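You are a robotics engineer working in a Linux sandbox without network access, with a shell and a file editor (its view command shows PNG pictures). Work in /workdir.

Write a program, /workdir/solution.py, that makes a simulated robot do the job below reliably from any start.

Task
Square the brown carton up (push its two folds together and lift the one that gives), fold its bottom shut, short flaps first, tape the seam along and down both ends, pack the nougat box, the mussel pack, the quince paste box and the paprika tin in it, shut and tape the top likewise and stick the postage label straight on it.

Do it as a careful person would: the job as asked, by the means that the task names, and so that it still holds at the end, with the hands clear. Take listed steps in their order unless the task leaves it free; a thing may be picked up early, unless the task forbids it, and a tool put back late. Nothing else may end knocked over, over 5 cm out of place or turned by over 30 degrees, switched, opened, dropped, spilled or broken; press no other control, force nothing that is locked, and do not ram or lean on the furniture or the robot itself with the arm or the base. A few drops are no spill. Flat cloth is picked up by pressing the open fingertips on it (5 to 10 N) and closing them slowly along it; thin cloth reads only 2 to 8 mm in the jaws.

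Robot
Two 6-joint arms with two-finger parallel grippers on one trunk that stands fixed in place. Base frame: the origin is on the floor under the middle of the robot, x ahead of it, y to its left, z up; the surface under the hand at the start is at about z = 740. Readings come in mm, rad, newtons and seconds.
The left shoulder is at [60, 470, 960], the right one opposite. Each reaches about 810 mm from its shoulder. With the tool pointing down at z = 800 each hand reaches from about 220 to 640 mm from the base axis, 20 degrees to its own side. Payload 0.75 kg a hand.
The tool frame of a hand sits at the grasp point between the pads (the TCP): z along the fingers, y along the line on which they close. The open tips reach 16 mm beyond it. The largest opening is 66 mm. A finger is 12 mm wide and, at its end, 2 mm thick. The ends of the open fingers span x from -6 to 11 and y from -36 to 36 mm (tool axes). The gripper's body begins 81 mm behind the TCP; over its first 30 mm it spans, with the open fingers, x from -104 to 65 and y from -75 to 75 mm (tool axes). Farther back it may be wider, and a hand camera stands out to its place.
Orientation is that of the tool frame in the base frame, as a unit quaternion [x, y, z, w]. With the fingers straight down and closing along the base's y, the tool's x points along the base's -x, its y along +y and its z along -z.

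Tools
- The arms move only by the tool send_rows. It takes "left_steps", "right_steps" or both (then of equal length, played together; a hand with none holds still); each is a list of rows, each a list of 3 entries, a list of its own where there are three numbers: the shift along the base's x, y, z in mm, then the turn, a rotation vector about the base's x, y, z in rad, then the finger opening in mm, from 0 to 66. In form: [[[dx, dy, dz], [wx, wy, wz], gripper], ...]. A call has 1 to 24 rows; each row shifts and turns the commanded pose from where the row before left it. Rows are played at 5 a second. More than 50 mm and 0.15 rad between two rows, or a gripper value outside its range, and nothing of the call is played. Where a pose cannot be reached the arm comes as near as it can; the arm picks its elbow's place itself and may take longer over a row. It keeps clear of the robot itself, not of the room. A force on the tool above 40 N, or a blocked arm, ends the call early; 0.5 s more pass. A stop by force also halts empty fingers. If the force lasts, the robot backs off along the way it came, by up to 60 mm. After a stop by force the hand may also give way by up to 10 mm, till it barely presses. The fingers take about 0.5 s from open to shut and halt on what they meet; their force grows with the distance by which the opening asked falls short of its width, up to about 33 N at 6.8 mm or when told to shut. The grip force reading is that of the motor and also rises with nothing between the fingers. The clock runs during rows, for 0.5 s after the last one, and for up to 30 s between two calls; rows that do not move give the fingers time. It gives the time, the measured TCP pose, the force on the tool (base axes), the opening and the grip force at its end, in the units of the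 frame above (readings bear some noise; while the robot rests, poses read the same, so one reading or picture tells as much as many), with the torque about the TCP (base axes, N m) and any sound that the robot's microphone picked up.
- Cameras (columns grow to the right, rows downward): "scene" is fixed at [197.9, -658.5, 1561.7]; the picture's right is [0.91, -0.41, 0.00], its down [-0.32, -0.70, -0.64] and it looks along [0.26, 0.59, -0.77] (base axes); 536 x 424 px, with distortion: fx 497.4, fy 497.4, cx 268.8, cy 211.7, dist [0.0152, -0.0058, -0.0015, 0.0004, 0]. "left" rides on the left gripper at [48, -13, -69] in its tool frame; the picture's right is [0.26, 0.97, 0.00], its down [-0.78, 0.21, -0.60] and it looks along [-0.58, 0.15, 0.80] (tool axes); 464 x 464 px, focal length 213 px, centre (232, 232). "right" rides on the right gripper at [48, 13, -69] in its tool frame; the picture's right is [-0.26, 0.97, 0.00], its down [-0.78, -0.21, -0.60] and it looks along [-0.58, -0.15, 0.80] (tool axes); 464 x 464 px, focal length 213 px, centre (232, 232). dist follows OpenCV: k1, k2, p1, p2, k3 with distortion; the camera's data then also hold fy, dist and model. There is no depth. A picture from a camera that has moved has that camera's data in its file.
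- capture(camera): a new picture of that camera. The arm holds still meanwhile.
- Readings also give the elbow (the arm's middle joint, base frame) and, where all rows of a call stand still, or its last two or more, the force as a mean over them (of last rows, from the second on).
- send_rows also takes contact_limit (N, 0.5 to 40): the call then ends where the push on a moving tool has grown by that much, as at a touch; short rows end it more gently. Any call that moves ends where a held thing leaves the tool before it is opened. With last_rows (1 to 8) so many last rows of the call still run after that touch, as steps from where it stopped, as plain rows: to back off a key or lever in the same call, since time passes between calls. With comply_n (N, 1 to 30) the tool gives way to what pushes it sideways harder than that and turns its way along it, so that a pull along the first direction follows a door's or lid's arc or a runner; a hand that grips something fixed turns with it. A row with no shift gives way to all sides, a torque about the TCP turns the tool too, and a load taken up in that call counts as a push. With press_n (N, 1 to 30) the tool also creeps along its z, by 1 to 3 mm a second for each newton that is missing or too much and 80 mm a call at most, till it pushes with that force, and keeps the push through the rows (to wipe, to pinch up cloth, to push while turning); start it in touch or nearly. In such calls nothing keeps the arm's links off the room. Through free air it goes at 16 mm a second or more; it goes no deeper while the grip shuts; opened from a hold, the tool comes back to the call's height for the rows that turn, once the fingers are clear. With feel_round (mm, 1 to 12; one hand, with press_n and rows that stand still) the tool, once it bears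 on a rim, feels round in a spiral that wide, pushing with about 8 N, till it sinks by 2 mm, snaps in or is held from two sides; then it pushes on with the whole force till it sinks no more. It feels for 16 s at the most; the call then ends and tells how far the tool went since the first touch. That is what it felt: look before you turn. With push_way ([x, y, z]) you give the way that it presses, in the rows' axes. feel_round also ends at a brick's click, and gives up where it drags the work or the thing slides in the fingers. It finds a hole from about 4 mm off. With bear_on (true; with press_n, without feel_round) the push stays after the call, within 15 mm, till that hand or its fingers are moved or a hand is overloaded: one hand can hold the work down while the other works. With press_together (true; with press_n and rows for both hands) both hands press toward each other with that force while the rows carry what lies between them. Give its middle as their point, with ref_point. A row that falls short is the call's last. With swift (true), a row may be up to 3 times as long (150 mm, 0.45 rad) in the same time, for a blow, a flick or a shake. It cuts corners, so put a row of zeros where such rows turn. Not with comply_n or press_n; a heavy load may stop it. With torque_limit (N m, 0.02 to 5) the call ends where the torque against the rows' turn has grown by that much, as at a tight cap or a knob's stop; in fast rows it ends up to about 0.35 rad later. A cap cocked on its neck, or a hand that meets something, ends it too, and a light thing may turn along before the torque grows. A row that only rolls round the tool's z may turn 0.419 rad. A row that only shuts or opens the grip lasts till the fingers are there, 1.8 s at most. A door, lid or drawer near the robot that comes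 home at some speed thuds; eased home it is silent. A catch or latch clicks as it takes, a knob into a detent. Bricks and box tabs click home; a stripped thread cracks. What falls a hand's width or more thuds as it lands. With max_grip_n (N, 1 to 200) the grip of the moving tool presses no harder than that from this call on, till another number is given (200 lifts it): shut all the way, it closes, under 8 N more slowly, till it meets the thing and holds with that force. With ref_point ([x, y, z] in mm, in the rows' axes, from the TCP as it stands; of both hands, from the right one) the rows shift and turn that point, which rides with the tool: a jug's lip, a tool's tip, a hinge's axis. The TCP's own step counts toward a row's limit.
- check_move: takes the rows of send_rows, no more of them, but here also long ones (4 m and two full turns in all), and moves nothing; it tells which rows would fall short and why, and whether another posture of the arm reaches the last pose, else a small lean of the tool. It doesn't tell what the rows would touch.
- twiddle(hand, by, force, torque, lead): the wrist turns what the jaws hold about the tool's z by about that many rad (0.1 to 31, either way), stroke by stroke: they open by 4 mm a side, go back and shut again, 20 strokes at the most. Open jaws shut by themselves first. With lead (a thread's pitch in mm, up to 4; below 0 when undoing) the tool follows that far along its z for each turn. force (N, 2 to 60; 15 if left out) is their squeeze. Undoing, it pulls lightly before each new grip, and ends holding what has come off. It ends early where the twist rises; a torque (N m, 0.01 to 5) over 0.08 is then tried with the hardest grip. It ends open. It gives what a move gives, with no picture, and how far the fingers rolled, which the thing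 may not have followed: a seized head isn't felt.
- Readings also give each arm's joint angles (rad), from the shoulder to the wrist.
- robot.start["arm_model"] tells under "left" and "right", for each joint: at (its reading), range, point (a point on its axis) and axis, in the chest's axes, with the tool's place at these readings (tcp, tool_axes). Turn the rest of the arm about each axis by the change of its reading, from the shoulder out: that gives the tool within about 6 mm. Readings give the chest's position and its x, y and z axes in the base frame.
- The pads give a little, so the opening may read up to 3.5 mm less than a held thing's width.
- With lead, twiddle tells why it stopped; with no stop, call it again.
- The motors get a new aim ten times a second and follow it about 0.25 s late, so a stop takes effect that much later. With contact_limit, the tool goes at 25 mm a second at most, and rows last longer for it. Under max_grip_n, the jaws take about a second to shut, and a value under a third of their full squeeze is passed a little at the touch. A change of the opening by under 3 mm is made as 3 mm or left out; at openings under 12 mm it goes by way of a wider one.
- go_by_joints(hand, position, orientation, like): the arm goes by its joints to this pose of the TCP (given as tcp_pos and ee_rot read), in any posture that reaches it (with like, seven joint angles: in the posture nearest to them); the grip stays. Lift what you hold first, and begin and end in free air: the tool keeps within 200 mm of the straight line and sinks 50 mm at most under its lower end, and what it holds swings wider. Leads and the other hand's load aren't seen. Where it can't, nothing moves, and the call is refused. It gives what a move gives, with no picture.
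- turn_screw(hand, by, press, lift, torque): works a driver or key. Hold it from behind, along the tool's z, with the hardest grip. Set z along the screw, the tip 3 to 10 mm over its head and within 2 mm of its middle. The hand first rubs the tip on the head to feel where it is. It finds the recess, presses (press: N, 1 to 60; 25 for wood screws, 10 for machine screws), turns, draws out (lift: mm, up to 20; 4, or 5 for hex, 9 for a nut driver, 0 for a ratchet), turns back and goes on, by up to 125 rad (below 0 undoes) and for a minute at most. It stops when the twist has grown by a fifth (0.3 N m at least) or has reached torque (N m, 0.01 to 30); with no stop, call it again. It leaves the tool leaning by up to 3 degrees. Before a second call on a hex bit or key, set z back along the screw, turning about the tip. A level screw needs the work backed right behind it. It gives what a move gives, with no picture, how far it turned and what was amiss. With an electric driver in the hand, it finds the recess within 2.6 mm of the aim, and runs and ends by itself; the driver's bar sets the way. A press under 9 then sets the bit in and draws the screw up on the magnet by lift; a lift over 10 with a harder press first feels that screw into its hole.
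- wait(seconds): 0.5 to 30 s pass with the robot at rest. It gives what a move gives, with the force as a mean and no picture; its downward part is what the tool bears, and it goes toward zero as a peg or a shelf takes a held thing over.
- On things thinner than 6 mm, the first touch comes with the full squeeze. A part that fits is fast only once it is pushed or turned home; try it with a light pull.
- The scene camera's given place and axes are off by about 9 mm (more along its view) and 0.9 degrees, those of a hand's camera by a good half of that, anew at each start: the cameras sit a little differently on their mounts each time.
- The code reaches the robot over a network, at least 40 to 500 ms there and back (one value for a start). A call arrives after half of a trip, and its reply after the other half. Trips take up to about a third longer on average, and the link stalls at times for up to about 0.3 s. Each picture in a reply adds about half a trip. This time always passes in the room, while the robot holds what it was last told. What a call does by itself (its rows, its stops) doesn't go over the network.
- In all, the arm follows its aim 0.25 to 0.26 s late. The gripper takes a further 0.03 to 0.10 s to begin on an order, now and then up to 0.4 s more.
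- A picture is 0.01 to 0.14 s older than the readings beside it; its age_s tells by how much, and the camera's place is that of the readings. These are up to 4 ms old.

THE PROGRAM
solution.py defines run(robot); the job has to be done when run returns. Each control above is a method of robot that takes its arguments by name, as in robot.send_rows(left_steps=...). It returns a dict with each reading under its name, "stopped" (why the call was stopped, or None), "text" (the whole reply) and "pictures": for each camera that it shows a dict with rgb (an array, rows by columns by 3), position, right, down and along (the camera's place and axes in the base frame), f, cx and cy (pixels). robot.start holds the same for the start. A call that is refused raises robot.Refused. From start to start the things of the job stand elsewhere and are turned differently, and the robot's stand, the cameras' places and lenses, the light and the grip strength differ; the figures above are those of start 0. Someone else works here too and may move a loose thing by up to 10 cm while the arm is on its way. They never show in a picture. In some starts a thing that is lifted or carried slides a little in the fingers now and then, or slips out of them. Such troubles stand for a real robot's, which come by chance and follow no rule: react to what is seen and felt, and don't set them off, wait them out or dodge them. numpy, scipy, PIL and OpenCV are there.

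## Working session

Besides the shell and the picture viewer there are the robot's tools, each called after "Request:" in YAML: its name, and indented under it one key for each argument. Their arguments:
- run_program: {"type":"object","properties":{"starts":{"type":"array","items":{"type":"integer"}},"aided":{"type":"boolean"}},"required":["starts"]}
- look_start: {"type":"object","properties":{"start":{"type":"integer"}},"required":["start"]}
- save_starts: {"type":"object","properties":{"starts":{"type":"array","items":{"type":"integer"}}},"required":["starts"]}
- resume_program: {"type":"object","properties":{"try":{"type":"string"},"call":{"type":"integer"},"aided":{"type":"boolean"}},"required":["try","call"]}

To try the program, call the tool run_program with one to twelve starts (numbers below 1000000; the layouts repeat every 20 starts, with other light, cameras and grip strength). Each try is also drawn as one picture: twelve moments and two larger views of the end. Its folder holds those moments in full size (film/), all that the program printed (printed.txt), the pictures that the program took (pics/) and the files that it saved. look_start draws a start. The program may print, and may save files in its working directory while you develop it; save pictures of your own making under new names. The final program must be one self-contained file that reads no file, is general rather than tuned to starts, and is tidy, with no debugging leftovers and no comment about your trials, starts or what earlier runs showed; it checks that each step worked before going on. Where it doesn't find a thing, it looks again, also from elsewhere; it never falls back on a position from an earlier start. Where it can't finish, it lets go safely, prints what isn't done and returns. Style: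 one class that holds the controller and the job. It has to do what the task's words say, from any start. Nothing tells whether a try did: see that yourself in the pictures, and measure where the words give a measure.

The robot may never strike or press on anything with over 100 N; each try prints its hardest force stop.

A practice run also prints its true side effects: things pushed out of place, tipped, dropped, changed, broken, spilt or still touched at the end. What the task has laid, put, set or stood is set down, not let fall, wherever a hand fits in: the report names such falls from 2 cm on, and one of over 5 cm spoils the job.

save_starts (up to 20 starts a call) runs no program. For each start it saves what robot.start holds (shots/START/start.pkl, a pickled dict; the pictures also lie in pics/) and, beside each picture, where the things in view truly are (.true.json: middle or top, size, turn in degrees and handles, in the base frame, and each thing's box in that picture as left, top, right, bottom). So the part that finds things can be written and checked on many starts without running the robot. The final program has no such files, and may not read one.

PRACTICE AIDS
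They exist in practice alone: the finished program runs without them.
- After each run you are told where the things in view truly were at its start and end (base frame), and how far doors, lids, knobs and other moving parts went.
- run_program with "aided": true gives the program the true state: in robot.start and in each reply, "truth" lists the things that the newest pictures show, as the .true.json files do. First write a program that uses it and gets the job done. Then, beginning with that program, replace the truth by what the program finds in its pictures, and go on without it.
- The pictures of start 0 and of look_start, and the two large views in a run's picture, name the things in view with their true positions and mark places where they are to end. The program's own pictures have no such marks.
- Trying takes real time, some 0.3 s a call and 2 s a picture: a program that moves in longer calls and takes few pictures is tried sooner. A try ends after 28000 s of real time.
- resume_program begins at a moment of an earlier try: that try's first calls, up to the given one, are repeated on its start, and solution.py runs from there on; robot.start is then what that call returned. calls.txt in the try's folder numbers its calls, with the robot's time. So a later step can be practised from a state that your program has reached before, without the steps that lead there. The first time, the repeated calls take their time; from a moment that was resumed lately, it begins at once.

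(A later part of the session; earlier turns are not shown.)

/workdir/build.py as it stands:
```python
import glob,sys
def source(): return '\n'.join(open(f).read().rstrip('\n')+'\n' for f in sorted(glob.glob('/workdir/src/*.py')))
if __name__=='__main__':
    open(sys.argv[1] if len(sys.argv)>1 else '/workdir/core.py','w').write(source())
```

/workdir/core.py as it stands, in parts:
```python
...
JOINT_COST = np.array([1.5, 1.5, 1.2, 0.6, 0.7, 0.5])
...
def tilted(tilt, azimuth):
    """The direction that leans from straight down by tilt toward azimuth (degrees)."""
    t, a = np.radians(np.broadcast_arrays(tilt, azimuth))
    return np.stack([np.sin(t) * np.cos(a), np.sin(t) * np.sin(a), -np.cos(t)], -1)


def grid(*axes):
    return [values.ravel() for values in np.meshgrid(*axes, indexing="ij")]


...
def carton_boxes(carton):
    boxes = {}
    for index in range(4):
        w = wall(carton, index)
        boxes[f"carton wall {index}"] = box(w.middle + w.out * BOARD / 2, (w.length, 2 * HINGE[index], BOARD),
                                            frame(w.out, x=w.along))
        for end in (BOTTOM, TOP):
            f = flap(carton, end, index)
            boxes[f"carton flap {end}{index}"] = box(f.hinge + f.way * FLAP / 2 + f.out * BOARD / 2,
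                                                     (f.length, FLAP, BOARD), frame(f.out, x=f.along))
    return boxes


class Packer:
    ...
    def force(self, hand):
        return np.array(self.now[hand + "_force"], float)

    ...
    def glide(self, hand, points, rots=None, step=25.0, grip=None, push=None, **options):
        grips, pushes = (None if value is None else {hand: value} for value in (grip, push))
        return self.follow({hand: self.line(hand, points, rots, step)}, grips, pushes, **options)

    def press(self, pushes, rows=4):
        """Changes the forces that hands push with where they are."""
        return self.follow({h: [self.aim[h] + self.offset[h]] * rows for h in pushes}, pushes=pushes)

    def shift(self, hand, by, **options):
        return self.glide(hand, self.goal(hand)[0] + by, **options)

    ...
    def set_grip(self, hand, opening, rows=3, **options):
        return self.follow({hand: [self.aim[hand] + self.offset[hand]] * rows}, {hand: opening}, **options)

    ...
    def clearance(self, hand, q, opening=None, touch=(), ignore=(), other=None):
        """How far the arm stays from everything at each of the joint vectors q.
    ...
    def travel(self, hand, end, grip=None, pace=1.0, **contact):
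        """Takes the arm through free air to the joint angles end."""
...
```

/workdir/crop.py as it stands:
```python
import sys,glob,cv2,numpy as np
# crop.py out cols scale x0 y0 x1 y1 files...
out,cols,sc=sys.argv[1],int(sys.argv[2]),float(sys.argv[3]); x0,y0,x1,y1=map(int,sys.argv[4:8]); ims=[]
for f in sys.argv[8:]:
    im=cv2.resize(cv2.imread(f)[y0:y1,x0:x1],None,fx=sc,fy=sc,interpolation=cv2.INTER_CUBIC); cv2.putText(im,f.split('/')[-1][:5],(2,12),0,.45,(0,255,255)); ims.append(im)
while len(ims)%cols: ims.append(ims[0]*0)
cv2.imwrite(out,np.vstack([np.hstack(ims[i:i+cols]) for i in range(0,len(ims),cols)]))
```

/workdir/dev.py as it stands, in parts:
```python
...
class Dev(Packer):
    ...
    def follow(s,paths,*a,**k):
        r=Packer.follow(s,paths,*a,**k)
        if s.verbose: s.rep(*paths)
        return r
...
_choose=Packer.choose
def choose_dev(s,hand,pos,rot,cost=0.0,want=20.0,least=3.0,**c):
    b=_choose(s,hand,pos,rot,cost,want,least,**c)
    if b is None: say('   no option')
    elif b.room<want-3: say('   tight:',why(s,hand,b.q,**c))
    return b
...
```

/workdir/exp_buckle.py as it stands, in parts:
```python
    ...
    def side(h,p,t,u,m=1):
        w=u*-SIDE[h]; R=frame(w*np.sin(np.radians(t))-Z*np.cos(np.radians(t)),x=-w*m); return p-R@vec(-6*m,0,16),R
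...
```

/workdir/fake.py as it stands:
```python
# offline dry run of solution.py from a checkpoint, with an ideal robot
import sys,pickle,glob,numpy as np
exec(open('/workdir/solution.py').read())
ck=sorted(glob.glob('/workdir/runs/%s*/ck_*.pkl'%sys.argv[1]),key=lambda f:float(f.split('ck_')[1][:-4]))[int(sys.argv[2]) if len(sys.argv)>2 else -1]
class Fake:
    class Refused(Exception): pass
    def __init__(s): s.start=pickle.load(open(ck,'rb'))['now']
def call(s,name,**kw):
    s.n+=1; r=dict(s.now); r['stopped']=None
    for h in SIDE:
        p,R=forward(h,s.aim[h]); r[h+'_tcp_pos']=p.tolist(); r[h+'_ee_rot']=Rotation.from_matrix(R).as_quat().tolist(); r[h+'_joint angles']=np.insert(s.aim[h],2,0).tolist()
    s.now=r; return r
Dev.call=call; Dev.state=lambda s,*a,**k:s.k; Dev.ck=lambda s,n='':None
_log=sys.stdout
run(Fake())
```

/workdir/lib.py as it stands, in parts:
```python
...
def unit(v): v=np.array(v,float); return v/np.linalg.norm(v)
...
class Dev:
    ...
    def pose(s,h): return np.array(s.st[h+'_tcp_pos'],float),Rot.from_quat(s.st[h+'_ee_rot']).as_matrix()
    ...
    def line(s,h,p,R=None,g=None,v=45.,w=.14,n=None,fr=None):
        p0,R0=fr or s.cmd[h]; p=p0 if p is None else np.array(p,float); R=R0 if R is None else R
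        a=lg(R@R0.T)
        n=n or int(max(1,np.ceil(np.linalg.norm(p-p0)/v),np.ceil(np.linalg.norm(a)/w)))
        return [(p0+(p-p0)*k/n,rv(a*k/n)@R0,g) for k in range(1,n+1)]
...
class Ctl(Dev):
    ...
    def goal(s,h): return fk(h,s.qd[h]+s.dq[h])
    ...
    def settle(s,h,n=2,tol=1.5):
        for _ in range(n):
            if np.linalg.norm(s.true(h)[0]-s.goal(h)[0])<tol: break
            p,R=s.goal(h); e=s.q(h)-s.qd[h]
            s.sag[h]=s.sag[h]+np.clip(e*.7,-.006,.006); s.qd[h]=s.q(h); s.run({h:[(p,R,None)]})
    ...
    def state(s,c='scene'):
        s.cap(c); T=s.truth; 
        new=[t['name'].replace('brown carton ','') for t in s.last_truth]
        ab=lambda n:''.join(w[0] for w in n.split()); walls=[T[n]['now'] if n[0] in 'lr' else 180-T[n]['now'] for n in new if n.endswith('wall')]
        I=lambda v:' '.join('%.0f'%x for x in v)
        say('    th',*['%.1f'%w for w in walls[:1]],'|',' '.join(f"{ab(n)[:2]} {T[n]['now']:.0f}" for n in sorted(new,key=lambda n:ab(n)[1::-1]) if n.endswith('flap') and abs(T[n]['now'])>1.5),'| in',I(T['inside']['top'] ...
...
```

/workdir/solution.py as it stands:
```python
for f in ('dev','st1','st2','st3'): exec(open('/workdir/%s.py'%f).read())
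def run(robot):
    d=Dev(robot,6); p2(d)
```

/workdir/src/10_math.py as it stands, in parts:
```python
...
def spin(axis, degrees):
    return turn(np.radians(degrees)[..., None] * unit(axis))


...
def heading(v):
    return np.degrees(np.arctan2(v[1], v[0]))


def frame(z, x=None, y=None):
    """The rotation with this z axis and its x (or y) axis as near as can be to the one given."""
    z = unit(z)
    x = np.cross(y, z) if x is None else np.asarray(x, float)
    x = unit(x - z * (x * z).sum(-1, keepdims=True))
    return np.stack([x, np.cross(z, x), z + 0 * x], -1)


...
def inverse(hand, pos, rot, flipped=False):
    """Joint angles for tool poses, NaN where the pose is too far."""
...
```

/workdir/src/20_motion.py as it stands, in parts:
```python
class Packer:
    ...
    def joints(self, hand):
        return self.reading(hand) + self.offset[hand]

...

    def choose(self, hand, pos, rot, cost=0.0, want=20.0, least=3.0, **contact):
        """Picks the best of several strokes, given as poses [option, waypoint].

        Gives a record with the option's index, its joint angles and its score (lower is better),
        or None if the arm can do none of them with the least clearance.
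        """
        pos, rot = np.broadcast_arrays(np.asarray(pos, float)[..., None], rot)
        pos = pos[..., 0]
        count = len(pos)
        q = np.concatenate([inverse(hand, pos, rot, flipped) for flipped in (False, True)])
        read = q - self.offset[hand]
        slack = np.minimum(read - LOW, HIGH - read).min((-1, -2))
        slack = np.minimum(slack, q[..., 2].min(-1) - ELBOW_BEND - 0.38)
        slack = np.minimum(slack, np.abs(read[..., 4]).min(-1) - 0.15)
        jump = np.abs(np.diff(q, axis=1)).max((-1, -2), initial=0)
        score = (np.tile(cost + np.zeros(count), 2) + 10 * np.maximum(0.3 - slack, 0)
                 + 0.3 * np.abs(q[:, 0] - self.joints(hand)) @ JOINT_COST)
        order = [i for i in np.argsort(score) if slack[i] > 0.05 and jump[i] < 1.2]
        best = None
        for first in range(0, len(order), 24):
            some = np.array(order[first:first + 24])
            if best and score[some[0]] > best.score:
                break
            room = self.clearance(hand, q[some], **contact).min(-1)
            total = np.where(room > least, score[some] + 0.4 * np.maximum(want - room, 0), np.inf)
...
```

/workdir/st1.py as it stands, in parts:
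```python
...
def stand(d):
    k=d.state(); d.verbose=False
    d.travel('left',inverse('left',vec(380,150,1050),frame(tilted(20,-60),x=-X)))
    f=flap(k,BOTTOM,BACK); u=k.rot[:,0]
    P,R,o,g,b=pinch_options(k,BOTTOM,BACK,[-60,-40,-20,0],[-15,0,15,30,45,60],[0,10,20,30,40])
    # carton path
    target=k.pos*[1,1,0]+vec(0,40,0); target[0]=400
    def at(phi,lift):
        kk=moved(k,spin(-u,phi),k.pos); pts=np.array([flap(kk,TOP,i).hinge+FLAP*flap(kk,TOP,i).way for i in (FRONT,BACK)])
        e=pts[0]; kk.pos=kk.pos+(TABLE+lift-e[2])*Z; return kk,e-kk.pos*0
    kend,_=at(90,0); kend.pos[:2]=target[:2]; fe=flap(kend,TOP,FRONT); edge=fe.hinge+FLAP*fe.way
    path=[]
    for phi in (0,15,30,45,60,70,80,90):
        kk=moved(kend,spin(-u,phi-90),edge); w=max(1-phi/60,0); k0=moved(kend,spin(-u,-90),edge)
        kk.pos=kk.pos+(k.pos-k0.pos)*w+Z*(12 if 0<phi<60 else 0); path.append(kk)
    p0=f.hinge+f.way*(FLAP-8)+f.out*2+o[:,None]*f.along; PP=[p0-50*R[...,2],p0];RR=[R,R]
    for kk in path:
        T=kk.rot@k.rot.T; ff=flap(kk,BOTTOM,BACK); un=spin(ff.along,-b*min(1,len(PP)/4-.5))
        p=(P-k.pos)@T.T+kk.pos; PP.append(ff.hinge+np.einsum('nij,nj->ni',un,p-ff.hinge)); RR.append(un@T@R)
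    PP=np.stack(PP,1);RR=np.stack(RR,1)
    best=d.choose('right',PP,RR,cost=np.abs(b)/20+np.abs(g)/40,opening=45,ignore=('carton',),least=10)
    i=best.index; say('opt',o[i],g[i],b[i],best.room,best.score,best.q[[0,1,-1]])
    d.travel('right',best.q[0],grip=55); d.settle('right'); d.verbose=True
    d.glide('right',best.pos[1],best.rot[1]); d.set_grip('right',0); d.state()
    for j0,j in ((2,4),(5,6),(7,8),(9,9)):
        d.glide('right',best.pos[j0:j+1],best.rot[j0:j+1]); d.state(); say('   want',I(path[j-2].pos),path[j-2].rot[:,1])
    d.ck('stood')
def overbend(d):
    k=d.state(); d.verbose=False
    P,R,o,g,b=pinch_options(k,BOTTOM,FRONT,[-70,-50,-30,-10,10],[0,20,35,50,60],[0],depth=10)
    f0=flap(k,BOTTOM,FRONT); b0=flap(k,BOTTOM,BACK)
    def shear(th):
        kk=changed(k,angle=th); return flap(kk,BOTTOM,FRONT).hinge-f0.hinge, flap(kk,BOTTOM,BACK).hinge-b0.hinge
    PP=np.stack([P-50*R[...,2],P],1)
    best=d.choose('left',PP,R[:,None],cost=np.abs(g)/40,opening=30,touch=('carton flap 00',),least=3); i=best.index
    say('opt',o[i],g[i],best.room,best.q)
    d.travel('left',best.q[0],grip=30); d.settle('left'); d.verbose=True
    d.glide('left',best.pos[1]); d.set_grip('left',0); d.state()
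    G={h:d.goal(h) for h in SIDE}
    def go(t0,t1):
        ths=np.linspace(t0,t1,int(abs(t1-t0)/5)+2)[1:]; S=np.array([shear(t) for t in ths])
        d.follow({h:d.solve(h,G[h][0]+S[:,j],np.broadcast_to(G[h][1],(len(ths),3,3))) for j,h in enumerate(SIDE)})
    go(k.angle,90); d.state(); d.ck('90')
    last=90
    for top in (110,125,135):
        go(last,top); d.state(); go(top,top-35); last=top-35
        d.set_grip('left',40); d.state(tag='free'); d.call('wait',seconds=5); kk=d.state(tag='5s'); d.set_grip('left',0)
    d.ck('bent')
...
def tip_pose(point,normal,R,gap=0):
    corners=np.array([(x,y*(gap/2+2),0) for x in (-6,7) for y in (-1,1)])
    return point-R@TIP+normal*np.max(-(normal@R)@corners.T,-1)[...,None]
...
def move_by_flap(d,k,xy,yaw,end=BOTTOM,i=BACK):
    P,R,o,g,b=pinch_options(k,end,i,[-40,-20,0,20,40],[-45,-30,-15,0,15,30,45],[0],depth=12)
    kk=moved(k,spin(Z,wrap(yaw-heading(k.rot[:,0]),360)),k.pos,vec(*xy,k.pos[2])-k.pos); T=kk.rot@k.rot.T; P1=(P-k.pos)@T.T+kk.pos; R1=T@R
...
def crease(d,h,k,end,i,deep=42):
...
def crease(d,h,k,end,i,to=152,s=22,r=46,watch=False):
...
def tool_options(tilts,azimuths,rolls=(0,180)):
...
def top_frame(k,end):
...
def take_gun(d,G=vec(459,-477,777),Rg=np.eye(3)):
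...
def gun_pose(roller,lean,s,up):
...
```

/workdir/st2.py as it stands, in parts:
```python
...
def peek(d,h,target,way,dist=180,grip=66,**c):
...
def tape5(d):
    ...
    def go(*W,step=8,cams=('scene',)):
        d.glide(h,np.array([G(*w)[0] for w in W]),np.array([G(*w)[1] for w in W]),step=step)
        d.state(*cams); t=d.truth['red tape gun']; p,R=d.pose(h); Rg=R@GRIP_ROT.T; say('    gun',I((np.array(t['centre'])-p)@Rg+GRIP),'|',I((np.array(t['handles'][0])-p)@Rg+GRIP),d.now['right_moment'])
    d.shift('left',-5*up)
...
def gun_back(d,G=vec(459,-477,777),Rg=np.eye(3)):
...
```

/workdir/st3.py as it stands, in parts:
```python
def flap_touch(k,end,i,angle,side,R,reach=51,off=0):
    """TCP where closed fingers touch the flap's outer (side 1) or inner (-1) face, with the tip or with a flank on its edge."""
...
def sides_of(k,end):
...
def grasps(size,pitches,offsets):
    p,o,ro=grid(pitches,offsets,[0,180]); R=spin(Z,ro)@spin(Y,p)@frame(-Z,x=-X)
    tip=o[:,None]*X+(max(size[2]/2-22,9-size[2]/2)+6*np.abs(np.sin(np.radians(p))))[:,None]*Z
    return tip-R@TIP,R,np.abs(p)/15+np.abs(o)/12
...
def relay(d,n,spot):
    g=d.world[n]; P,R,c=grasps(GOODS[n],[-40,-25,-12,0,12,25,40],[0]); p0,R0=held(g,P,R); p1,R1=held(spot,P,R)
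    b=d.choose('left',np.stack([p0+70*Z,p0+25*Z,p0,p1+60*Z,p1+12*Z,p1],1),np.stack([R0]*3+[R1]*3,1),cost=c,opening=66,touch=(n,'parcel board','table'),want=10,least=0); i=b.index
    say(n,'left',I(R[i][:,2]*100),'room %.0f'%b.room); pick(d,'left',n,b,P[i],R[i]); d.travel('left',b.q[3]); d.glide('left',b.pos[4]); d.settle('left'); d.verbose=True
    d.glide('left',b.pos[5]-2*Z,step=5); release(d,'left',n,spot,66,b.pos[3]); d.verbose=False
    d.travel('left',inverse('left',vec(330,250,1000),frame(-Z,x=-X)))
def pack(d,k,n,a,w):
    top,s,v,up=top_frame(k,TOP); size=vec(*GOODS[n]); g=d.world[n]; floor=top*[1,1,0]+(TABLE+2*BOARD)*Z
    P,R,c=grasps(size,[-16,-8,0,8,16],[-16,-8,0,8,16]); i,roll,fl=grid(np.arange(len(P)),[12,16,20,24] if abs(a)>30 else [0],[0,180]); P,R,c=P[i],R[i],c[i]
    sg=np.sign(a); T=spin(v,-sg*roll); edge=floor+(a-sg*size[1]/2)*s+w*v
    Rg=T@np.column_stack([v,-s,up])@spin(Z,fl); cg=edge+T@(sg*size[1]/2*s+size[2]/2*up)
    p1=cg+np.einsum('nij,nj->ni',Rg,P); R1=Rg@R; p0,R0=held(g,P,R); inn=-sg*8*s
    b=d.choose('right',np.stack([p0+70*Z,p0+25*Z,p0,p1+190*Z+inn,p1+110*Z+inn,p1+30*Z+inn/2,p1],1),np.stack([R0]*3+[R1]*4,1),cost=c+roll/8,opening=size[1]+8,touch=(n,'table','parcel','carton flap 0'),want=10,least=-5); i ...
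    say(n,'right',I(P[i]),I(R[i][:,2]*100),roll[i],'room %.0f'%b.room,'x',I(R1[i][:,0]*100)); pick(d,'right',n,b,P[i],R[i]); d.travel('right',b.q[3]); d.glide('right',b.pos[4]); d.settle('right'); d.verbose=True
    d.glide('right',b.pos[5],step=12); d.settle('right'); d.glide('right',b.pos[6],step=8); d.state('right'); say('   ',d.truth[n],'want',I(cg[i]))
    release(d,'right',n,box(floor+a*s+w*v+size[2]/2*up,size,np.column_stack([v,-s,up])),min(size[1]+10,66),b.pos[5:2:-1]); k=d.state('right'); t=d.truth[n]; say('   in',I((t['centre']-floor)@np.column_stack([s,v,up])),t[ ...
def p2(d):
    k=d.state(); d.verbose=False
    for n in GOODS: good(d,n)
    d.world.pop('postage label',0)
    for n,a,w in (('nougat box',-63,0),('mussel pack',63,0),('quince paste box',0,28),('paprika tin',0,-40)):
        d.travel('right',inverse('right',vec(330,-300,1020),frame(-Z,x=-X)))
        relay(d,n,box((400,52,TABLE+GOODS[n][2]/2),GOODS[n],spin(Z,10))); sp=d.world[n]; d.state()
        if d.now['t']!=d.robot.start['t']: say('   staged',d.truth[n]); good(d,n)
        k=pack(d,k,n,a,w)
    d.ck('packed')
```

```bash
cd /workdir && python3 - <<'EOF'
s=open('st3.py').read()
s=s.replace("    d.world.pop('postage label',0)\n","    d.world.pop('postage label',0); d.travel('left',inverse('left',vec(330,250,1000),frame(-Z,x=-X))); k=move_by_flap(d,k,(380,-235),0,TOP,sides_of(k,TOP)['right']); d.ck('moved')\n")
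s=s.replace("box((400,52,TABLE","box((380,0,TABLE")
s=s.replace("    d.ck('packed')","        d.ck(n)")
open('st3.py','w').write(s)
EOF
python3 fake.py 073 2>&1 | cut -c1-200 | grep -v '^\[' | tail -32
```

```text
loaded /workdir/runs/073_start6/ck_405.50.pkl
nougat box left 0 0 -100 room 11
   grasp force 25.6
   tight: carton wall 0 -4 @6 (51 13 -84); carton flap 10 -4 @6 (51 13 -84)
nougat box right 12 0 15 28 0 -96 24 room -4 x -11 96 -25
   grasp force 25.8
    {'name': 'nougat box', 'centre': [572.0, 200.0, 759.0], 'size': [135.0, 52.0, 22.0], 'yaw': 87.0, 'tilt': 0, 'foot_top_z': [748.0, 770.0]} want 324 -235 768
   in 192 435 12 87.0 0
mussel pack left 0 0 -100 room 24
   grasp force 25.6
   no option
Traceback (most recent call last):
  File "/workdir/fake.py", line 15, in <module>
    run(Fake())
    ~~~^^^^^^^^
  File "<string>", line 3, in run
  File "<string>", line 63, in p2
  File "<string>", line 51, in pack
AttributeError: 'NoneType' object has no attribute 'index'
```

```bash
cd /workdir && cat > t1.py <<'EOF'
import sys; sys.argv=['x','073']
src=open('fake.py').read().replace('run(Fake())','')
exec(src)
d=Dev(Fake(),6); k=d.k; k.pos=vec(380,-235,790); d.world.update(carton_boxes(k)); d.aim['left']=inverse('left',vec(330,250,1000),frame(-Z,x=-X)); d.call('x')
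top,s,v,up=top_frame(k,TOP); floor=top*[1,1,0]+(TABLE+2*BOARD)*Z
for n,a in (('nougat box',-63),('mussel pack',63)):
    size=vec(*GOODS[n]); w=0
    P,R,c=grasps(size,[-16,-8,0,8,16],[-16,-8,0,8,16]); i,roll,fl=grid(np.arange(len(P)),[12,16,20,24,28],[0,180]); P,R,c=P[i],R[i],c[i]
    sg=np.sign(a); T=spin(v,-sg*roll); edge=floor+(a-sg*size[1]/2)*s+w*v
    Rg=T@np.column_stack([v,-s,up])@spin(Z,fl); cg=edge+T@(sg*size[1]/2*s+size[2]/2*up)
    p1=cg+np.einsum('nij,nj->ni',Rg,P); R1=Rg@R
    q=inverse('right',p1,R1); ok=~np.isnan(q).any(-1); room=np.full(len(q),-99.); room[ok]=d.clearance('right',q[ok],size[1]+8,touch=('carton flap 0','table'))
    for j in np.argsort(-room)[:8:2]: print(n,room[j].round(1),I(p1[j]+R1[j]@TIP-floor),roll[j],I(R1[j][:,0]*100),I(R1[j][:,2]*100),why(d,'right',q[j:j+1],size[1]+8,touch=('carton flap 0','table')))
EOF
python3 t1.py
```

```text
loaded /workdir/runs/073_start6/ck_405.50.pkl
nougat box 13.2 -56 19 20 24 -12 -98 -13 -39 16 -90 carton flap 10 13 @0 (-95 -15 -107); carton flap 12 14 @0 (51 13 -84)
nougat box 11.8 -57 20 18 20 -11 -99 -13 -33 16 -93 carton flap 13 12 @0 (14 64 -91); carton wall 3 14 @0 (16 42 -40)
nougat box 10.3 -54 19 21 28 -13 -98 -12 -46 17 -87 carton flap 10 10 @0 (-95 -15 -107); carton flap 12 13 @0 (51 13 -84)
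nougat box 9.8 -59 -4 17 20 -6 -100 0 -34 2 -94 carton flap 10 10 @0 (-95 -15 -107); carton flap 13 11 @0 (-24 64 -91)
mussel pack 14.3 55 -19 20 24 12 98 -13 39 -16 -90 carton flap 10 14 @0 (51 13 -84); carton wall 0 14 @0 (51 13 -84)
mussel pack 12.1 54 -19 22 28 13 98 -12 46 -17 -87 carton flap 12 12 @0 (-95 -15 -107); carton flap 10 14 @0 (51 13 -84)
mussel pack 11.8 57 -19 19 20 11 99 -13 33 -16 -93 carton flap 11 12 @0 (14 64 -91); carton wall 1 12 @0 (16 44 -40)
mussel pack 11.3 59 4 18 20 6 100 0 34 -2 -94 carton flap 12 11 @0 (-95 -15 -107); carton flap 11 11 @0 (-24 64 -91)
```

```bash
cd /workdir && python3 - <<'EOF'
s=open('src/20_motion.py').read()
s=s.replace("def choose(self, hand, pos, rot, cost=0.0, want=20.0, least=3.0, **contact):","def choose(self, hand, pos, rot, cost=0.0, want=20.0, least=3.0, leap=(), **contact):")
s=s.replace("or None if the arm can do none of them with the least clearance.\n","or None if the arm can do none of them with the least clearance. From the waypoints in\n        leap, the arm will travel to the next by any way.\n")
s=s.replace("""        jump = np.abs(np.diff(q, axis=1)).max((-1, -2), initial=0)
""","""        steps = np.abs(np.diff(q, axis=1))
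        jump = np.delete(steps, leap, 1).max((-1, -2), initial=0)
""")
s=s.replace("+ 0.3 * np.abs(q[:, 0] - self.joints(hand)) @ JOINT_COST)","+ 0.3 * (np.abs(q[:, 0] - self.joints(hand)) + steps[:, list(leap)].sum(1)) @ JOINT_COST)")
s=s.replace("np.delete(steps, leap, 1)","np.delete(steps, list(leap), 1)")
open('src/20_motion.py','w').write(s)
s=open('dev.py').read()
s=s.replace("least=3.0,**c):\n    b=_choose(s,hand,pos,rot,cost,want,least,**c)","least=3.0,leap=(),**c):\n    b=_choose(s,hand,pos,rot,cost,want,least,leap,**c)")
open('dev.py','w').write(s)
s=open('st3.py').read()
s=s.replace("want=10,least=0); i=b.index","want=10,least=0,leap=[2]); i=b.index").replace("want=10,least=-5); i=b.index","want=12,least=-5,leap=[2]); i=b.index")
open('st3.py','w').write(s)
EOF
python3 fake.py 073 2>&1 | cut -c1-130 | grep -v '^\[\|name\|grasp f' | tail -32
```

```text
loaded /workdir/runs/073_start6/ck_405.50.pkl
nougat box left 0 0 -100 room 11
nougat box right -8 -0 14 0 0 -100 20 room 10 x 0 -100 0
   in 192 435 12 87.0 0
mussel pack left 21 0 -98 room 23
mussel pack right -8 -0 11 0 0 -100 20 room 11 x 0 100 0
   in 106 428 15 82.0 0
   tight: label feeder 6 @2 (0 -45 -40); carton flap 10 23 @4 (-24 64 -91)
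quince paste box left 21 -0 -98 room 6
   tight: mussel pack 0 @6 (-6 -32 6); nougat box 2 @6 (6 32 6)
quince paste box right -2 0 13 14 0 -99 0 room 0 x 0 -99 -14
   in 18 561 19 81.0 0
paprika tin left 0 0 -100 room 27
paprika tin right -2 0 28 14 0 -99 0 room 15 x 0 99 -14
   in 138 550 34 91.0 0
```

```bash
cd /workdir && sed -i "s|max(size\[2\]/2-22,9-size\[2\]/2)|(size[2]/2-max(13,size[2]/3))|; s|('mussel pack',63,0)|('mussel pack',65,0)|" st3.py && python3 fake.py 073 2>&1 | cut -c1-130 | grep  'tight\|Err'
```

```text
   tight: label feeder 6 @2 (-16 -45 -40); carton flap 10 20 @4 (-24 64 -91)
   tight: mussel pack 4 @6 (6 -32 6); nougat box 6 @6 (4 30 15)
```

Request:
resume_program:
  try: "073_start6"
  call: 306
  aided: true

```text
start 6: the program ran to its end; ended at 646 s after 145 calls; force stops 3, the hardest at 49 N; side effects: none; picture: runs/074_start6/film.png
truly, at the start (base frame, mm): brown carton middle [431.0, -128.0, 742.0], turned -90.0 degrees; nougat box middle [572.0, 200.0, 759.0], turned 87.0 degrees; brown carton inside top [388.0, -128.0, 816.0], turned -90.0 degrees; mussel pack middle [486.0, 193.0, 762.0], turned 82.0 degrees; quince paste box middle [398.0, 326.0, 766.0], turned 81.0 degrees; paprika tin middle [518.0, 315.0, 781.0], turned 91.0 degrees; postage label middle [372.0, 203.0, 823.0], turned 85.0 degrees; label feeder middle [346.0, 206.0, 785.0], turned 85.0 degrees; brown carton left bottom flap middle [349.0, -95.0, 748.0], turned to 0.0 degrees (shut 90.0, open 0.0); brown carton front bottom flap middle [345.0, -128.0, 742.0], turned to 0.0 degrees (shut 90.0, open 0.0); brown carton left wall middle [431.0, -95.0, 748.0], turned to 2.0 degrees (shut 90.0, open 0.0); parcel board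 middle [451.0, 246.0, 744.0], turned 85.0 degrees; brown carton left top flap middle [512.0, -95.0, 748.0], turned to 0.0 degrees (shut 90.0, open 0.0); brown carton back bottom flap middle [346.0, -273.0, 751.0], turned to 0.0 degrees (shut 90.0, open 0.0); brown carton front top flap middle [516.0, -128.0, 742.0], turned to 0.0 degrees (shut 90.0, open 0.0); brown carton back wall middle [431.0, -273.0, 751.0], turned to 178.0 degrees (shut 90.0, open 0.0)
truly, at the end (base frame, mm): brown carton middle [381.0, -162.0, 790.0], turned 0.0 degrees; nougat box middle [317.0, -233.0, 758.0], turned 90.0 degrees; brown carton inside top [381.0, -236.0, 748.0], turned 0.0 degrees; mussel pack middle [440.0, -240.0, 761.0], turned -91.0 degrees; quince paste box middle [378.0, -209.0, 762.0], turned 0.0 degrees; paprika tin middle [377.0, -281.0, 777.0], turned -91.0 degrees; postage label middle [372.0, 203.0, 823.0], turned 85.0 degrees; brown carton back top flap middle [375.0, -340.0, 860.0], turned to -53.2 degrees (shut 90.0, open 0.0); brown carton left top flap middle [270.0, -236.0, 871.0], turned to -1.1 degrees (shut 90.0, open 0.0); brown carton right top flap middle [485.0, -236.0, 871.0], turned to -0.9 degrees (shut 90.0, open 0.0); brown carton front top flap middle [381.0, -133.0, 861.0], turned to -51.7 degrees (shut 90.0, open 0.0); brown carton back wall middle [375.0, -311.0, 790.0], turned to 87.7 degrees (shut 90.0, open 0.0); label feeder middle [346.0, 206.0, 785.0], turned 85.0 degrees; brown carton left wall middle [271.0, -236.0, 790.0], turned to 92.3 degrees (shut 90.0, open 0.0); brown carton right wall middle [485.0, -237.0, 790.0], turned to 92.3 degrees (shut 90.0, open 0.0); brown carton back bottom flap middle [375.0, -274.0, 742.0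], turned to 90.2 degrees (shut 90.0, open 0.0)
truly, parts that move: brown carton left bottom flap turns from 90 (shut) to 0 (open) degrees: 0 at the start, -8 to 147.6 on the way, 89.9 at the end; brown carton front bottom flap turns from 90 (shut) to 0 (open) degrees: 0 at the start, -1.4 to 90 on the way, 90 at the end; brown carton left wall turns from 90 (shut) to 0 (open) degrees: 2 at the start, 2 to 135 on the way, 92.3 at the end; brown carton left top flap turns from 90 (shut) to 0 (open) degrees: 0 at the start, -1.8 to 0 on the way, -1.1 at the end; brown carton back bottom flap turns from 90 (shut) to 0 (open) degrees: 0 at the start, -13.8 to 90.3 on the way, 90.2 at the end; brown carton front top flap turns from 90 (shut) to 0 (open) degrees: 0 at the start, -92.9 to 3.3 on the way, -51.7 at the end; brown carton back wall turns from 90 (shut) to 0 (open) degrees: 178 at the start, 45 to 178 on the way, 87.7 at the end; brown carton back top flap turns from 90 (shut) to 0 (open) degrees: 0 at the start, -95 to 5.7 on the way, -53.2 at the end
CK moved 317
CK nougat box 356
CK mussel pack 387
CK quince paste box 421
CK paprika tin 451
```

```bash
cd /workdir && R=$(ls -d runs/074*/); grep -v "th 92" $R/log.txt | grep -B1 -A1 'name\|  in \|STOP\|grasp\|heard' | sed "s/'size.*'yaw'/yaw/; s/'foot_top_z'//" | cut -c1-150 | grep -v '^--'; python3 crop.py v/a.png 4 0.6 0 0 464 464 $(ls $R/pics/[3-9]*_right.png | tail -8)
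```

```text
[326]  l 573 200 767 e 1 -0 -6 F -8 4 4 gap 50.0
   grasp force 15.3
[327]  l 574 199 837 e 2 -1 -6 F 2 -1 -9 gap 50.0
[335]  l 380 -2 827 e 0 -2 2 F 0 -1 -6
   staged {'name': 'nougat box', 'centre': [380.0, -1.0, 751.0], yaw: 10.0, 'tilt': 0, : [740.0, 762.0]}
nougat box right -8 -0 14 0 0 -100 20 room 10 x -1 -100 0
[344]  r 372 -3 764 e -1 -0 -1 F 7 10 7 gap 50.0
   grasp force 15.4
[345]  r 371 -2 833 e -1 1 -2 F 1 -0 -9 gap 50.0
[351]  r 324 -243 779 e -0 1 -1 F 3 0 5 gap 50.0
    {'name': 'nougat box', 'centre': [320.0, -232.0, 767.0], yaw: 89.0, 'tilt': 21, : [747.0, 787.0]} want 320 -236 767
[353]  r 324 -243 778 e -0 1 -2 F -1 -0 0 gap 61.9
[354]  r 333 -245 969 e 1 -1 -0 F -0 0 -6 gap 61.9
   in -61 3 11 90.0 0
CK nougat box call 356 t 485.1
[362]  l 487 191 780 e 2 1 0 F 7 -6 8 gap 54.9
   grasp force 15.7
[363]  l 487 190 849 e 1 0 -1 F 2 0 -8 gap 54.6
[369]  l 378 -2 831 e 2 -1 -1 F -1 -1 -7
   staged {'name': 'mussel pack', 'centre': [380.0, 0.0, 754.0], yaw: 10.0, 'tilt': 0, : [740.0, 768.0]}
mussel pack right 0 0 17 0 0 -100 20 room 11 x 0 100 -0
[375]  r 379 -1 766 e -1 -1 -5 F -1 -1 4 gap 54.9
   grasp force 15.8
[376]  r 380 -0 838 e -0 -0 -3 F -0 0 -8 gap 54.9
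[382]  r 432 -235 785 e 1 2 -1 F -8 -5 2 gap 54.9
    {'name': 'mussel pack', 'centre': [435.0, -239.0, 773.0], yaw: -90.0, 'tilt': 20, : [750.0, 797.0]} want 437 -236 770
[384]  r 432 -235 785 e 1 2 -1 F -1 -2 0
[385]  r 422 -234 975 e -1 3 -1 F 1 0 -8
   in 61 -4 14 -90.0 0
CK mussel pack call 387 t 536.4
[393]  l 400 325 784 e -2 -1 -4 F -0 0 6 gap 47.9
   grasp force 15.8
[394]  l 400 324 855 e -1 -1 -3 F -0 0 -10 gap 47.9
[401]  l 379 -0 838 e 2 0 -2 F 0 -1 -6
   staged {'name': 'quince paste box', 'centre': [378.0, 1.0, 758.0], yaw: -80.0, 'tilt': 0, : [740.0, 776.0]}
   tight: mussel pack 4 @6 (6 -32 6); nougat box 6 @6 (4 30 15)
[408]  r 378 -2 777 e 2 -3 -3 F -7 -10 3 gap 47.9
   grasp force 14.7
[409]  r 379 -1 847 e 3 -2 -3 F -1 0 -8 gap 47.9
[416]  r 378 -212 787 e 0 -1 -1 F -1 -0 3 gap 47.9
    {'name': 'quince paste box', 'centre': [377.0, -209.0, 768.0], yaw: 0.0, 'tilt': 1, : [749.0, 786.0]} want 378 -208 765
[418]  r 378 -212 786 e 0 -1 -1 F -5 -2 -1 gap 59.8
[419]  r 377 -213 976 e -0 -2 -1 F 1 0 -6 gap 59.8
   in 0 27 15 0.0 0
CK quince paste box call 421 t 595.0
[427]  l 517 315 804 e -1 0 -4 F -5 1 3 gap 37.4
   grasp force 12.5
[428]  l 519 314 875 e 1 -1 -3 F 0 -0 -8 gap 37.4
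[434]  l 381 1 859 e 1 1 -1 F 0 -2 -8
   staged {'name': 'paprika tin', 'centre': [381.0, 0.0, 773.0], yaw: 10.0, 'tilt': 0, : [740.0, 806.0]}
paprika tin right -2 0 28 14 0 -99 0 room 15 x 0 99 -14
[440]  r 377 -0 795 e -2 0 -6 F 4 6 5 gap 37.4
   grasp force 12.8
[441]  r 376 1 868 e -2 1 -3 F 0 -1 -7 gap 37.4
[446]  r 378 -274 807 e 0 0 -1 F 2 1 4 gap 37.4
    {'name': 'paprika tin', 'centre': [378.0, -280.0, 785.0], yaw: -90.0, 'tilt': 0, : [752.0, 818.0]} want 378 -276 780
[448]  r 378 -275 806 e 0 -0 -2 F 1 -0 1 gap 47.6
[449]  r 377 -274 997 e -1 -0 -1 F -0 1 -6 gap 47.6
   in -1 -45 30 -91.0 0
CK paprika tin call 451 t 646.3
```

View /workdir/v/a.png

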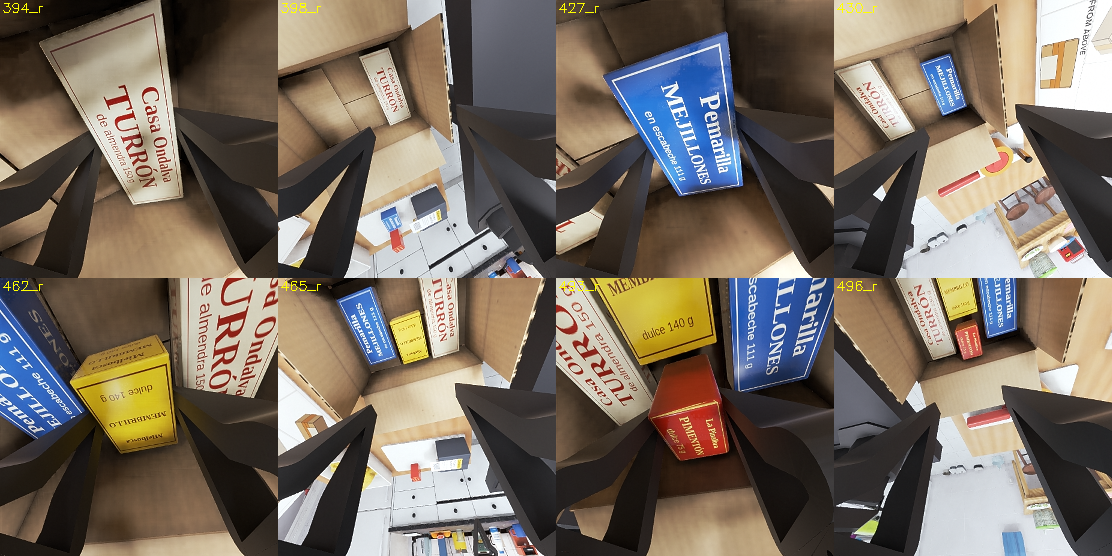

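```bash
cd /workdir && cat >> st3.py <<'EOF'
def shut(d,k,end):
    top,s,v,up=top_frame(k,end); side=sides_of(k,end); B={}; a0=min(k.flaps[end,[FRONT,BACK]])
    A=np.r_[a0-20,a0-20,np.linspace(a0,90,10)]
    for h,tilts,az in (('left',[45,52,60],heading(-v)+np.array([0,15,30])),('right',[35,45,55],heading(v)+np.array([-30,-15,0]))):
        R,t,a,ro=tool_options(tilts,az); P=[flap_touch(k,end,side[h],b,1,R,52)-4*up*(b==90) for b in A]; P[0]=P[0]-50*R[...,2]
        if h=='left':
            for dz in (15,0): P.append(tip_pose(top-50*s-18*v+dz*up,up,R))
        B[h]=d.choose(h,np.stack(P,1),R[:,None],cost=np.abs(t-(60 if h=='left' else 45))/10+np.abs(a-heading(v*SIDE[h]))/40,opening=0,ignore=(f'carton flap {end}','arm'),touch=('carton wall',),want=12,least=0)
        say(h,t[B[h].index],a[B[h].index],ro[B[h].index])
    d.verbose=False
    for h in ('right','left'): d.travel(h,B[h].q[0],grip=0)
    go=lambda js,step=10:d.follow({h:d.line(h,B[h].pos[js],step=step) for h in SIDE})
    d.settle(*SIDE); go([1],20); d.verbose=True
    for js in ([2,3,4,5],[6,7,8],[9,10,11]): go(js); d.state()
    d.glide('left',[B['left'].pos[11]+15*up,B['left'].pos[12],B['left'].pos[13]],step=12); d.press({'left':-15*up}); d.state()
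    d.shift('right',90*up-40*v); d.rep('left'); return d.state('scene','right')
def tape(d,k,end):
    top,s,v,up=top_frame(k,end); E=LENGTH/2+BOARD; h='right'; d.point[h]=(ROLLER-GRIP)@GRIP_ROT; off=np.zeros(2)
    G=lambda a,z,l:gun_pose(top+(a+off[0])*s+(z+off[1])*up,l,s,up)
    def at():
        p,R=d.pose(h); r=p+R@d.point[h]-top; return vec(r@s,r@up,r@v)
    def go(*W,step=8,push=None):
        ok=d.glide(h,np.array([G(*w)[0] for w in W]),np.array([G(*w)[1] for w in W]),step=step,push=push); e=[E*np.sign(W[-1][0]),0,0]
        say('   roller',I(vec(*W[-1][:2])-e[:2]),'->',I(at()-e),'F',I(d.force(h)),'M',d.now['right_moment'],'gap',d.gap(h)); assert ok
    W=[(E+40,40,0),(E+30,-58,0),(E+12,0,0),(30,12,15),(-40,12,42),(-E,12,58),(-E-12,-55,58),(-E-12,-55,35)]
    b=d.choose(h,np.array([[G(*w)[0] for w in W]]),np.array([[G(*w)[1] for w in W]]),ignore=('carton','arm'),least=-50); say(b.q[[0,-2]],b.room)
    d.verbose=False; d.travel(h,b.q[0]); go((E+30,-58,0),step=20); d.settle(h); d.state('right')
    go((E+20,-58,0)); go((E+10,-58,0),step=2,push=-6.5*s); off[0]=at()[0]-E-12
    go((E+10,-30,0)); go((E+10,-2,0)); d.state()
    go((E+15,4,0),(E+12,18,2),(E,24,4),push=0*s); go((E-8,18,5)); go((E-8,10,5),step=2,push=-7*up); off[1]=at()[1]-12; d.state('scene','right')
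    go((30,10,15),step=12)
    pl,Rl=d.goal('left'); d.press({'left':0*up},2); d.glide('left',[pl+17*up,pl+17*up+70*v,pl+70*v],step=12); d.press({'left':-15*up},2)
    go((-10,10,28),(-40,10,42),(-E+14,10,58),step=12,push=-4*up); off[1]=at()[1]-12; d.state()
    go((-E+2,12,58),(-E-14,14,58),(-E-24,0,58),(-E-24,-14,58),push=0*s); go((-E-10,-14,58),step=2,push=5*s); off[0]=at()[0]+E+12; d.state('scene','right')
    go((-E-10,-54,58)); go((-E-10,-54,46),(-E-10,-52,35)); go((-E-35,-50,38),push=0*s); d.point[h]=TIP
    d.press({'left':0*up},2); d.shift('left',60*up+30*v); d.travel('left',inverse('left',vec(380,150,1050),frame(tilted(20,-60),x=-X)))
    d.shift('right',vec(-10,0,110)); gun_back(d); d.state()
    peek(d,'right',top+E*s-20*up,unit(-s+.5*v-.7*up),170)
def p3(d):
    k=d.state(); d.verbose=False; d.set_grip('right',66,max_grip_n=200); d.set_grip('left',66,max_grip_n=200)
    k=move_by_flap(d,k,(390,-180),0,TOP,sides_of(k,TOP)['right'])
    k=crease(d,'right',k,TOP,RIGHT,to=147); k=crease(d,'right',k,TOP,LEFT,to=152); d.ck('creased')
    k=shut(d,k,TOP); d.ck('shut'); take_gun(d); d.ck('gun'); tape(d,k,TOP); d.ck('taped')
EOF
sed -i 's/p2(d)/p3(d)/' solution.py; grep -A12 "^def gun_back" st2.py; python3 fake.py 074 2>&1 | cut -c1-130 | grep -v '^\[\|name\|grasp f\|roller' | tail -32
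```

```text
def gun_back(d,G=vec(459,-477,777),Rg=np.eye(3)):
    off=vec(0,2,-2,4,-4,6,-6); R=(spin(Z,off)@Rg@GRIP_ROT)[:,None]; P=G+Rg@GRIP; d.verbose=False
    b=d.choose('right',np.array([[P+100*Z,P+20*Z,P-3*Z]]),R,cost=np.abs(off)/2,opening=30,touch=('gun','table'),least=-20); say('gun yaw',off[b.index])
    d.travel('right',b.q[0],pace=.7); d.glide('right',b.pos[1]); d.settle('right'); d.verbose=True; d.glide('right',b.pos[2],step=6); d.set_grip('right',60,rows=4)
    d.load['right']=np.zeros((0,4)); d.world.update(gun_boxes(G,Rg)); d.glide('right',[P+vec(-10,0,40),P+vec(-20,0,110)])
def tape6(d):
    k=d.state(); top,s,v,up=top_frame(k,BOTTOM); E=LENGTH/2+BOARD; d.verbose=False
    d.travel('left',inverse('left',vec(380,150,1050),frame(tilted(20,-60),x=-X)))
    d.shift('right',vec(-10,0,100)); gun_back(d); d.state(); d.ck('gunback')
    peek(d,'right',top+E*s-20*up,unit(-s+.5*v-.7*up),170); peek(d,'right',top-E*s-20*up,unit(s+.5*v-.7*up),170)
def tape7(d):
    k=d.state(); end=BOTTOM; top,s,v,up=top_frame(k,end); E=LENGTH/2+BOARD; h='right'
    G=lambda a,z,l,side=0:gun_pose(top+a*s+z*up+side*v,l,s,up)
loaded /workdir/runs/074_start6/ck_646.30.pkl
crease 0 0 -15 180 room 12 66 66 66 66 66 66 66 66 66 60 45 35 66 66 66
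crease 0 0 0 0 room 20 66 66 66 66 66 66 66 66 66 60 45 32 66 66 66
left 52 -90.0000051571081 180
right 45 89.99999484289191 180
   tight: gun handle 8 @2 (-45 0 -120); table 13 @2 (-4 -34 15)
gun yaw 2.0
   no option
Traceback (most recent call last):
  File "/workdir/fake.py", line 15, in <module>
    run(Fake())
    ~~~^^^^^^^^
  File "<string>", line 3, in run
  File "<string>", line 107, in p3
  File "<string>", line 90, in tape
AttributeError: 'NoneType' object has no attribute 'q'
```

```bash
cd /workdir && cat > t1.py <<'EOF'
import sys; sys.argv=['x','074']
exec(open('fake.py').read().replace('run(Fake())',''))
E=108.7
W=[(E+30,40,0),(E+30,-58,0),(E+12,-58,0),(E+12,10,0),(E-20,12,8),(30,12,15),(-10,12,28),(-40,12,42),(-E+14,12,58),(-E-24,0,58),(-E-12,-55,58),(-E-12,-55,35),(-E-35,-50,38)]
def path(c,psi,z):
    s=spin(Z,psi)@X; ps=[gun_pose(vec(*c,z)+a*s+h*Z,l,s,Z) for a,h,l in W]; return np.array([p for p,_ in ps]),np.array([r for _,r in ps])
for fl in (0,1): print(inverse('right',*path((390,-180),0,842),fl))
def ok(c,psi,z):
    best=-9
    for fl in (0,1):
        q=inverse('right',*path(c,psi,z),fl)
        if np.isnan(q).any(): continue
        sl=min(np.minimum(q-LOW,HIGH-q).min(),np.abs(q[:,4]).min()-.15,q[:,2].min()-ELBOW_BEND-.38,1.2-np.abs(np.diff(q,axis=0)).max()); best=max(best,sl)
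    return best
for z in (914,842):
  for psi in (-20,-10,0,10,20):
    print(z,psi,' | '.join(' '.join('%3.0f'%(100*max(ok((x,y),psi,z),-.09)) for x in (340,380,420,460)) for y in (-100,-140,-180,-220,-260)))
EOF
python3 t1.py
```

```text
[[ 0.31  0.66  0.73  0.74  1.49 -1.22]
 [ 0.31  0.65  1.07  0.79  1.25 -1.46]
 [ 0.32  0.58  1.19  0.8   1.21 -1.49]
 [ 0.32  0.55  1.01  0.76  1.36 -1.34]
 [ 0.37  0.27  1.45  0.77  1.11 -1.5 ]
 [ 0.48 -0.02  1.85  0.79  0.87 -1.59]
 [ 0.69 -0.31  2.22  0.75  0.51 -1.62]
 [ 1.05 -0.49  2.51 -0.49  0.13 -0.38]
 [ 1.77 -0.4   2.71 -1.72  0.82  1.07]
 [ 1.98 -0.31  2.69 -1.61  0.99  1.15]
 [ 1.92 -0.07  2.77 -1.88  1.01  1.53]
 [ 1.3  -0.46  2.66 -1.54  0.2   0.9 ]
 [ 1.53 -0.47  2.68 -1.53  0.42  1.  ]]
[[ 0.31  0.66  0.73 -2.4  -1.49  1.92]
 [ 0.31  0.65  1.07 -2.35 -1.25  1.68]
 [ 0.32  0.58  1.19 -2.34 -1.21  1.65]
 [ 0.32  0.55  1.01 -2.38 -1.36  1.8 ]
 [ 0.37  0.27  1.45 -2.37 -1.11  1.64]
 [ 0.48 -0.02  1.85 -2.35 -0.87  1.55]
 [ 0.69 -0.31  2.22 -2.39 -0.51  1.52]
 [ 1.05 -0.49  2.51  2.65 -0.13  2.76]
 [ 1.77 -0.4   2.71  1.42 -0.82 -2.07]
 [ 1.98 -0.31  2.69  1.53 -0.99 -1.99]
 [ 1.92 -0.07  2.77  1.26 -1.01 -1.61]
 [ 1.3  -0.46  2.66  1.61 -0.2  -2.24]
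 [ 1.53 -0.47  2.68  1.61 -0.42 -2.15]]
914 -20  51  24  -9  -9 |  51  36  -3  -9 |  49  44  11  -9 |  49  37  18  -9 |  36  26  22  -9
914 -10  24  -9  -9  -9 |  37   0  -9  -9 |  32  15  -9  -9 |  23  22  -9  -9 |  13  22  -9  -9
914 0  -9  -9  -9  -9 |   5  -9  -9  -9 |  21  -9  -9  -9 |  14  -9  -9  -9 |  -9  -9  -9  -9
914 10  -9  -9  -9  -9 |  -9  -9  -9  -9 |  -9  -9  -9  -9 |  -9  -9  -9  -9 |  -9  -9  -9  -9
914 20  -9  -9  -9  -9 |  -9  -9  -9  -9 |  -9  -9  -9  -9 |  -9  -9  -9  -9 |  -9  -9  -9  -9
842 -20  30  29  25  -9 |  21  25  21   1 |  15  22   7  -9 |  16   8  -9  -9 |  11  -9  -9  -9
842 -10  22   6  -9  -9 |  15  -9  -9  -9 |  -4  -9  -9  -9 |  -9  -9  -9  -9 |  -9  -9  -9  -9
842 0  -9  -9  -9  -9 |  -9  -9  -9  -9 |  -9  -9  -9  -9 |  -9  -9  -9  -9 |  -9  -9  -9  -9
842 10  -9  -9  -9  -9 |  -9  -9  -9  -9 |  -9  -9  -9  -9 |  -9  -9  -9  -9 |  -9  -9  -9  -9
842 20  -9  -9  -9  -9 |  -9  -9  -9  -9 |  -9  -9  -9  -9 |  -9  -9  -9  -9 |  -9  -9  -9  -9
```

```bash
cd /workdir && sed -i "s/k=move_by_flap(d,k,(390,-180),0,TOP/k=move_by_flap(d,k,(375,-165),-20,TOP/; s/W=\[(E+40,40,0),(E+30,-58,0),(E+12,0,0),(30,12,15),(-40,12,42),(-E,12,58),(-E-12,-55,58),(-E-12,-55,35)\]/W=[(E+40,40,0),(E+30,-58,0),(E+12,0,0),(30,12,15),(-10,12,28),(-40,12,42),(-70,12,50),(-E,12,58),(-E-12,-55,58),(-E-12,-55,46),(-E-12,-55,35)]/" st3.py; python3 fake.py 074 2>&1 | cut -c1-130 | grep -v '^\[\|name\|grasp f\|roller' | tail -32
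```

```text
loaded /workdir/runs/074_start6/ck_646.30.pkl
crease 0 0 0 180 room 14 66 66 66 66 66 66 66 66 66 60 45 35 66 66 66
crease 0 0 0 0 room 19 66 66 66 66 66 66 66 66 66 60 45 32 66 66 66
left 60 -95.00000515710809 180
right 45 69.99999484289192 180
   tight: gun handle 8 @2 (-45 0 -120); table 13 @2 (-4 -34 15)
gun yaw 2.0
   tight: stand 15 @8 (82 7 57); mussel pack 22 @1 (144 25 119)
 [ 1.73  0.09  2.26 -1.45  0.92  1.22]] 15.449410606325827
gun yaw 2.0
```

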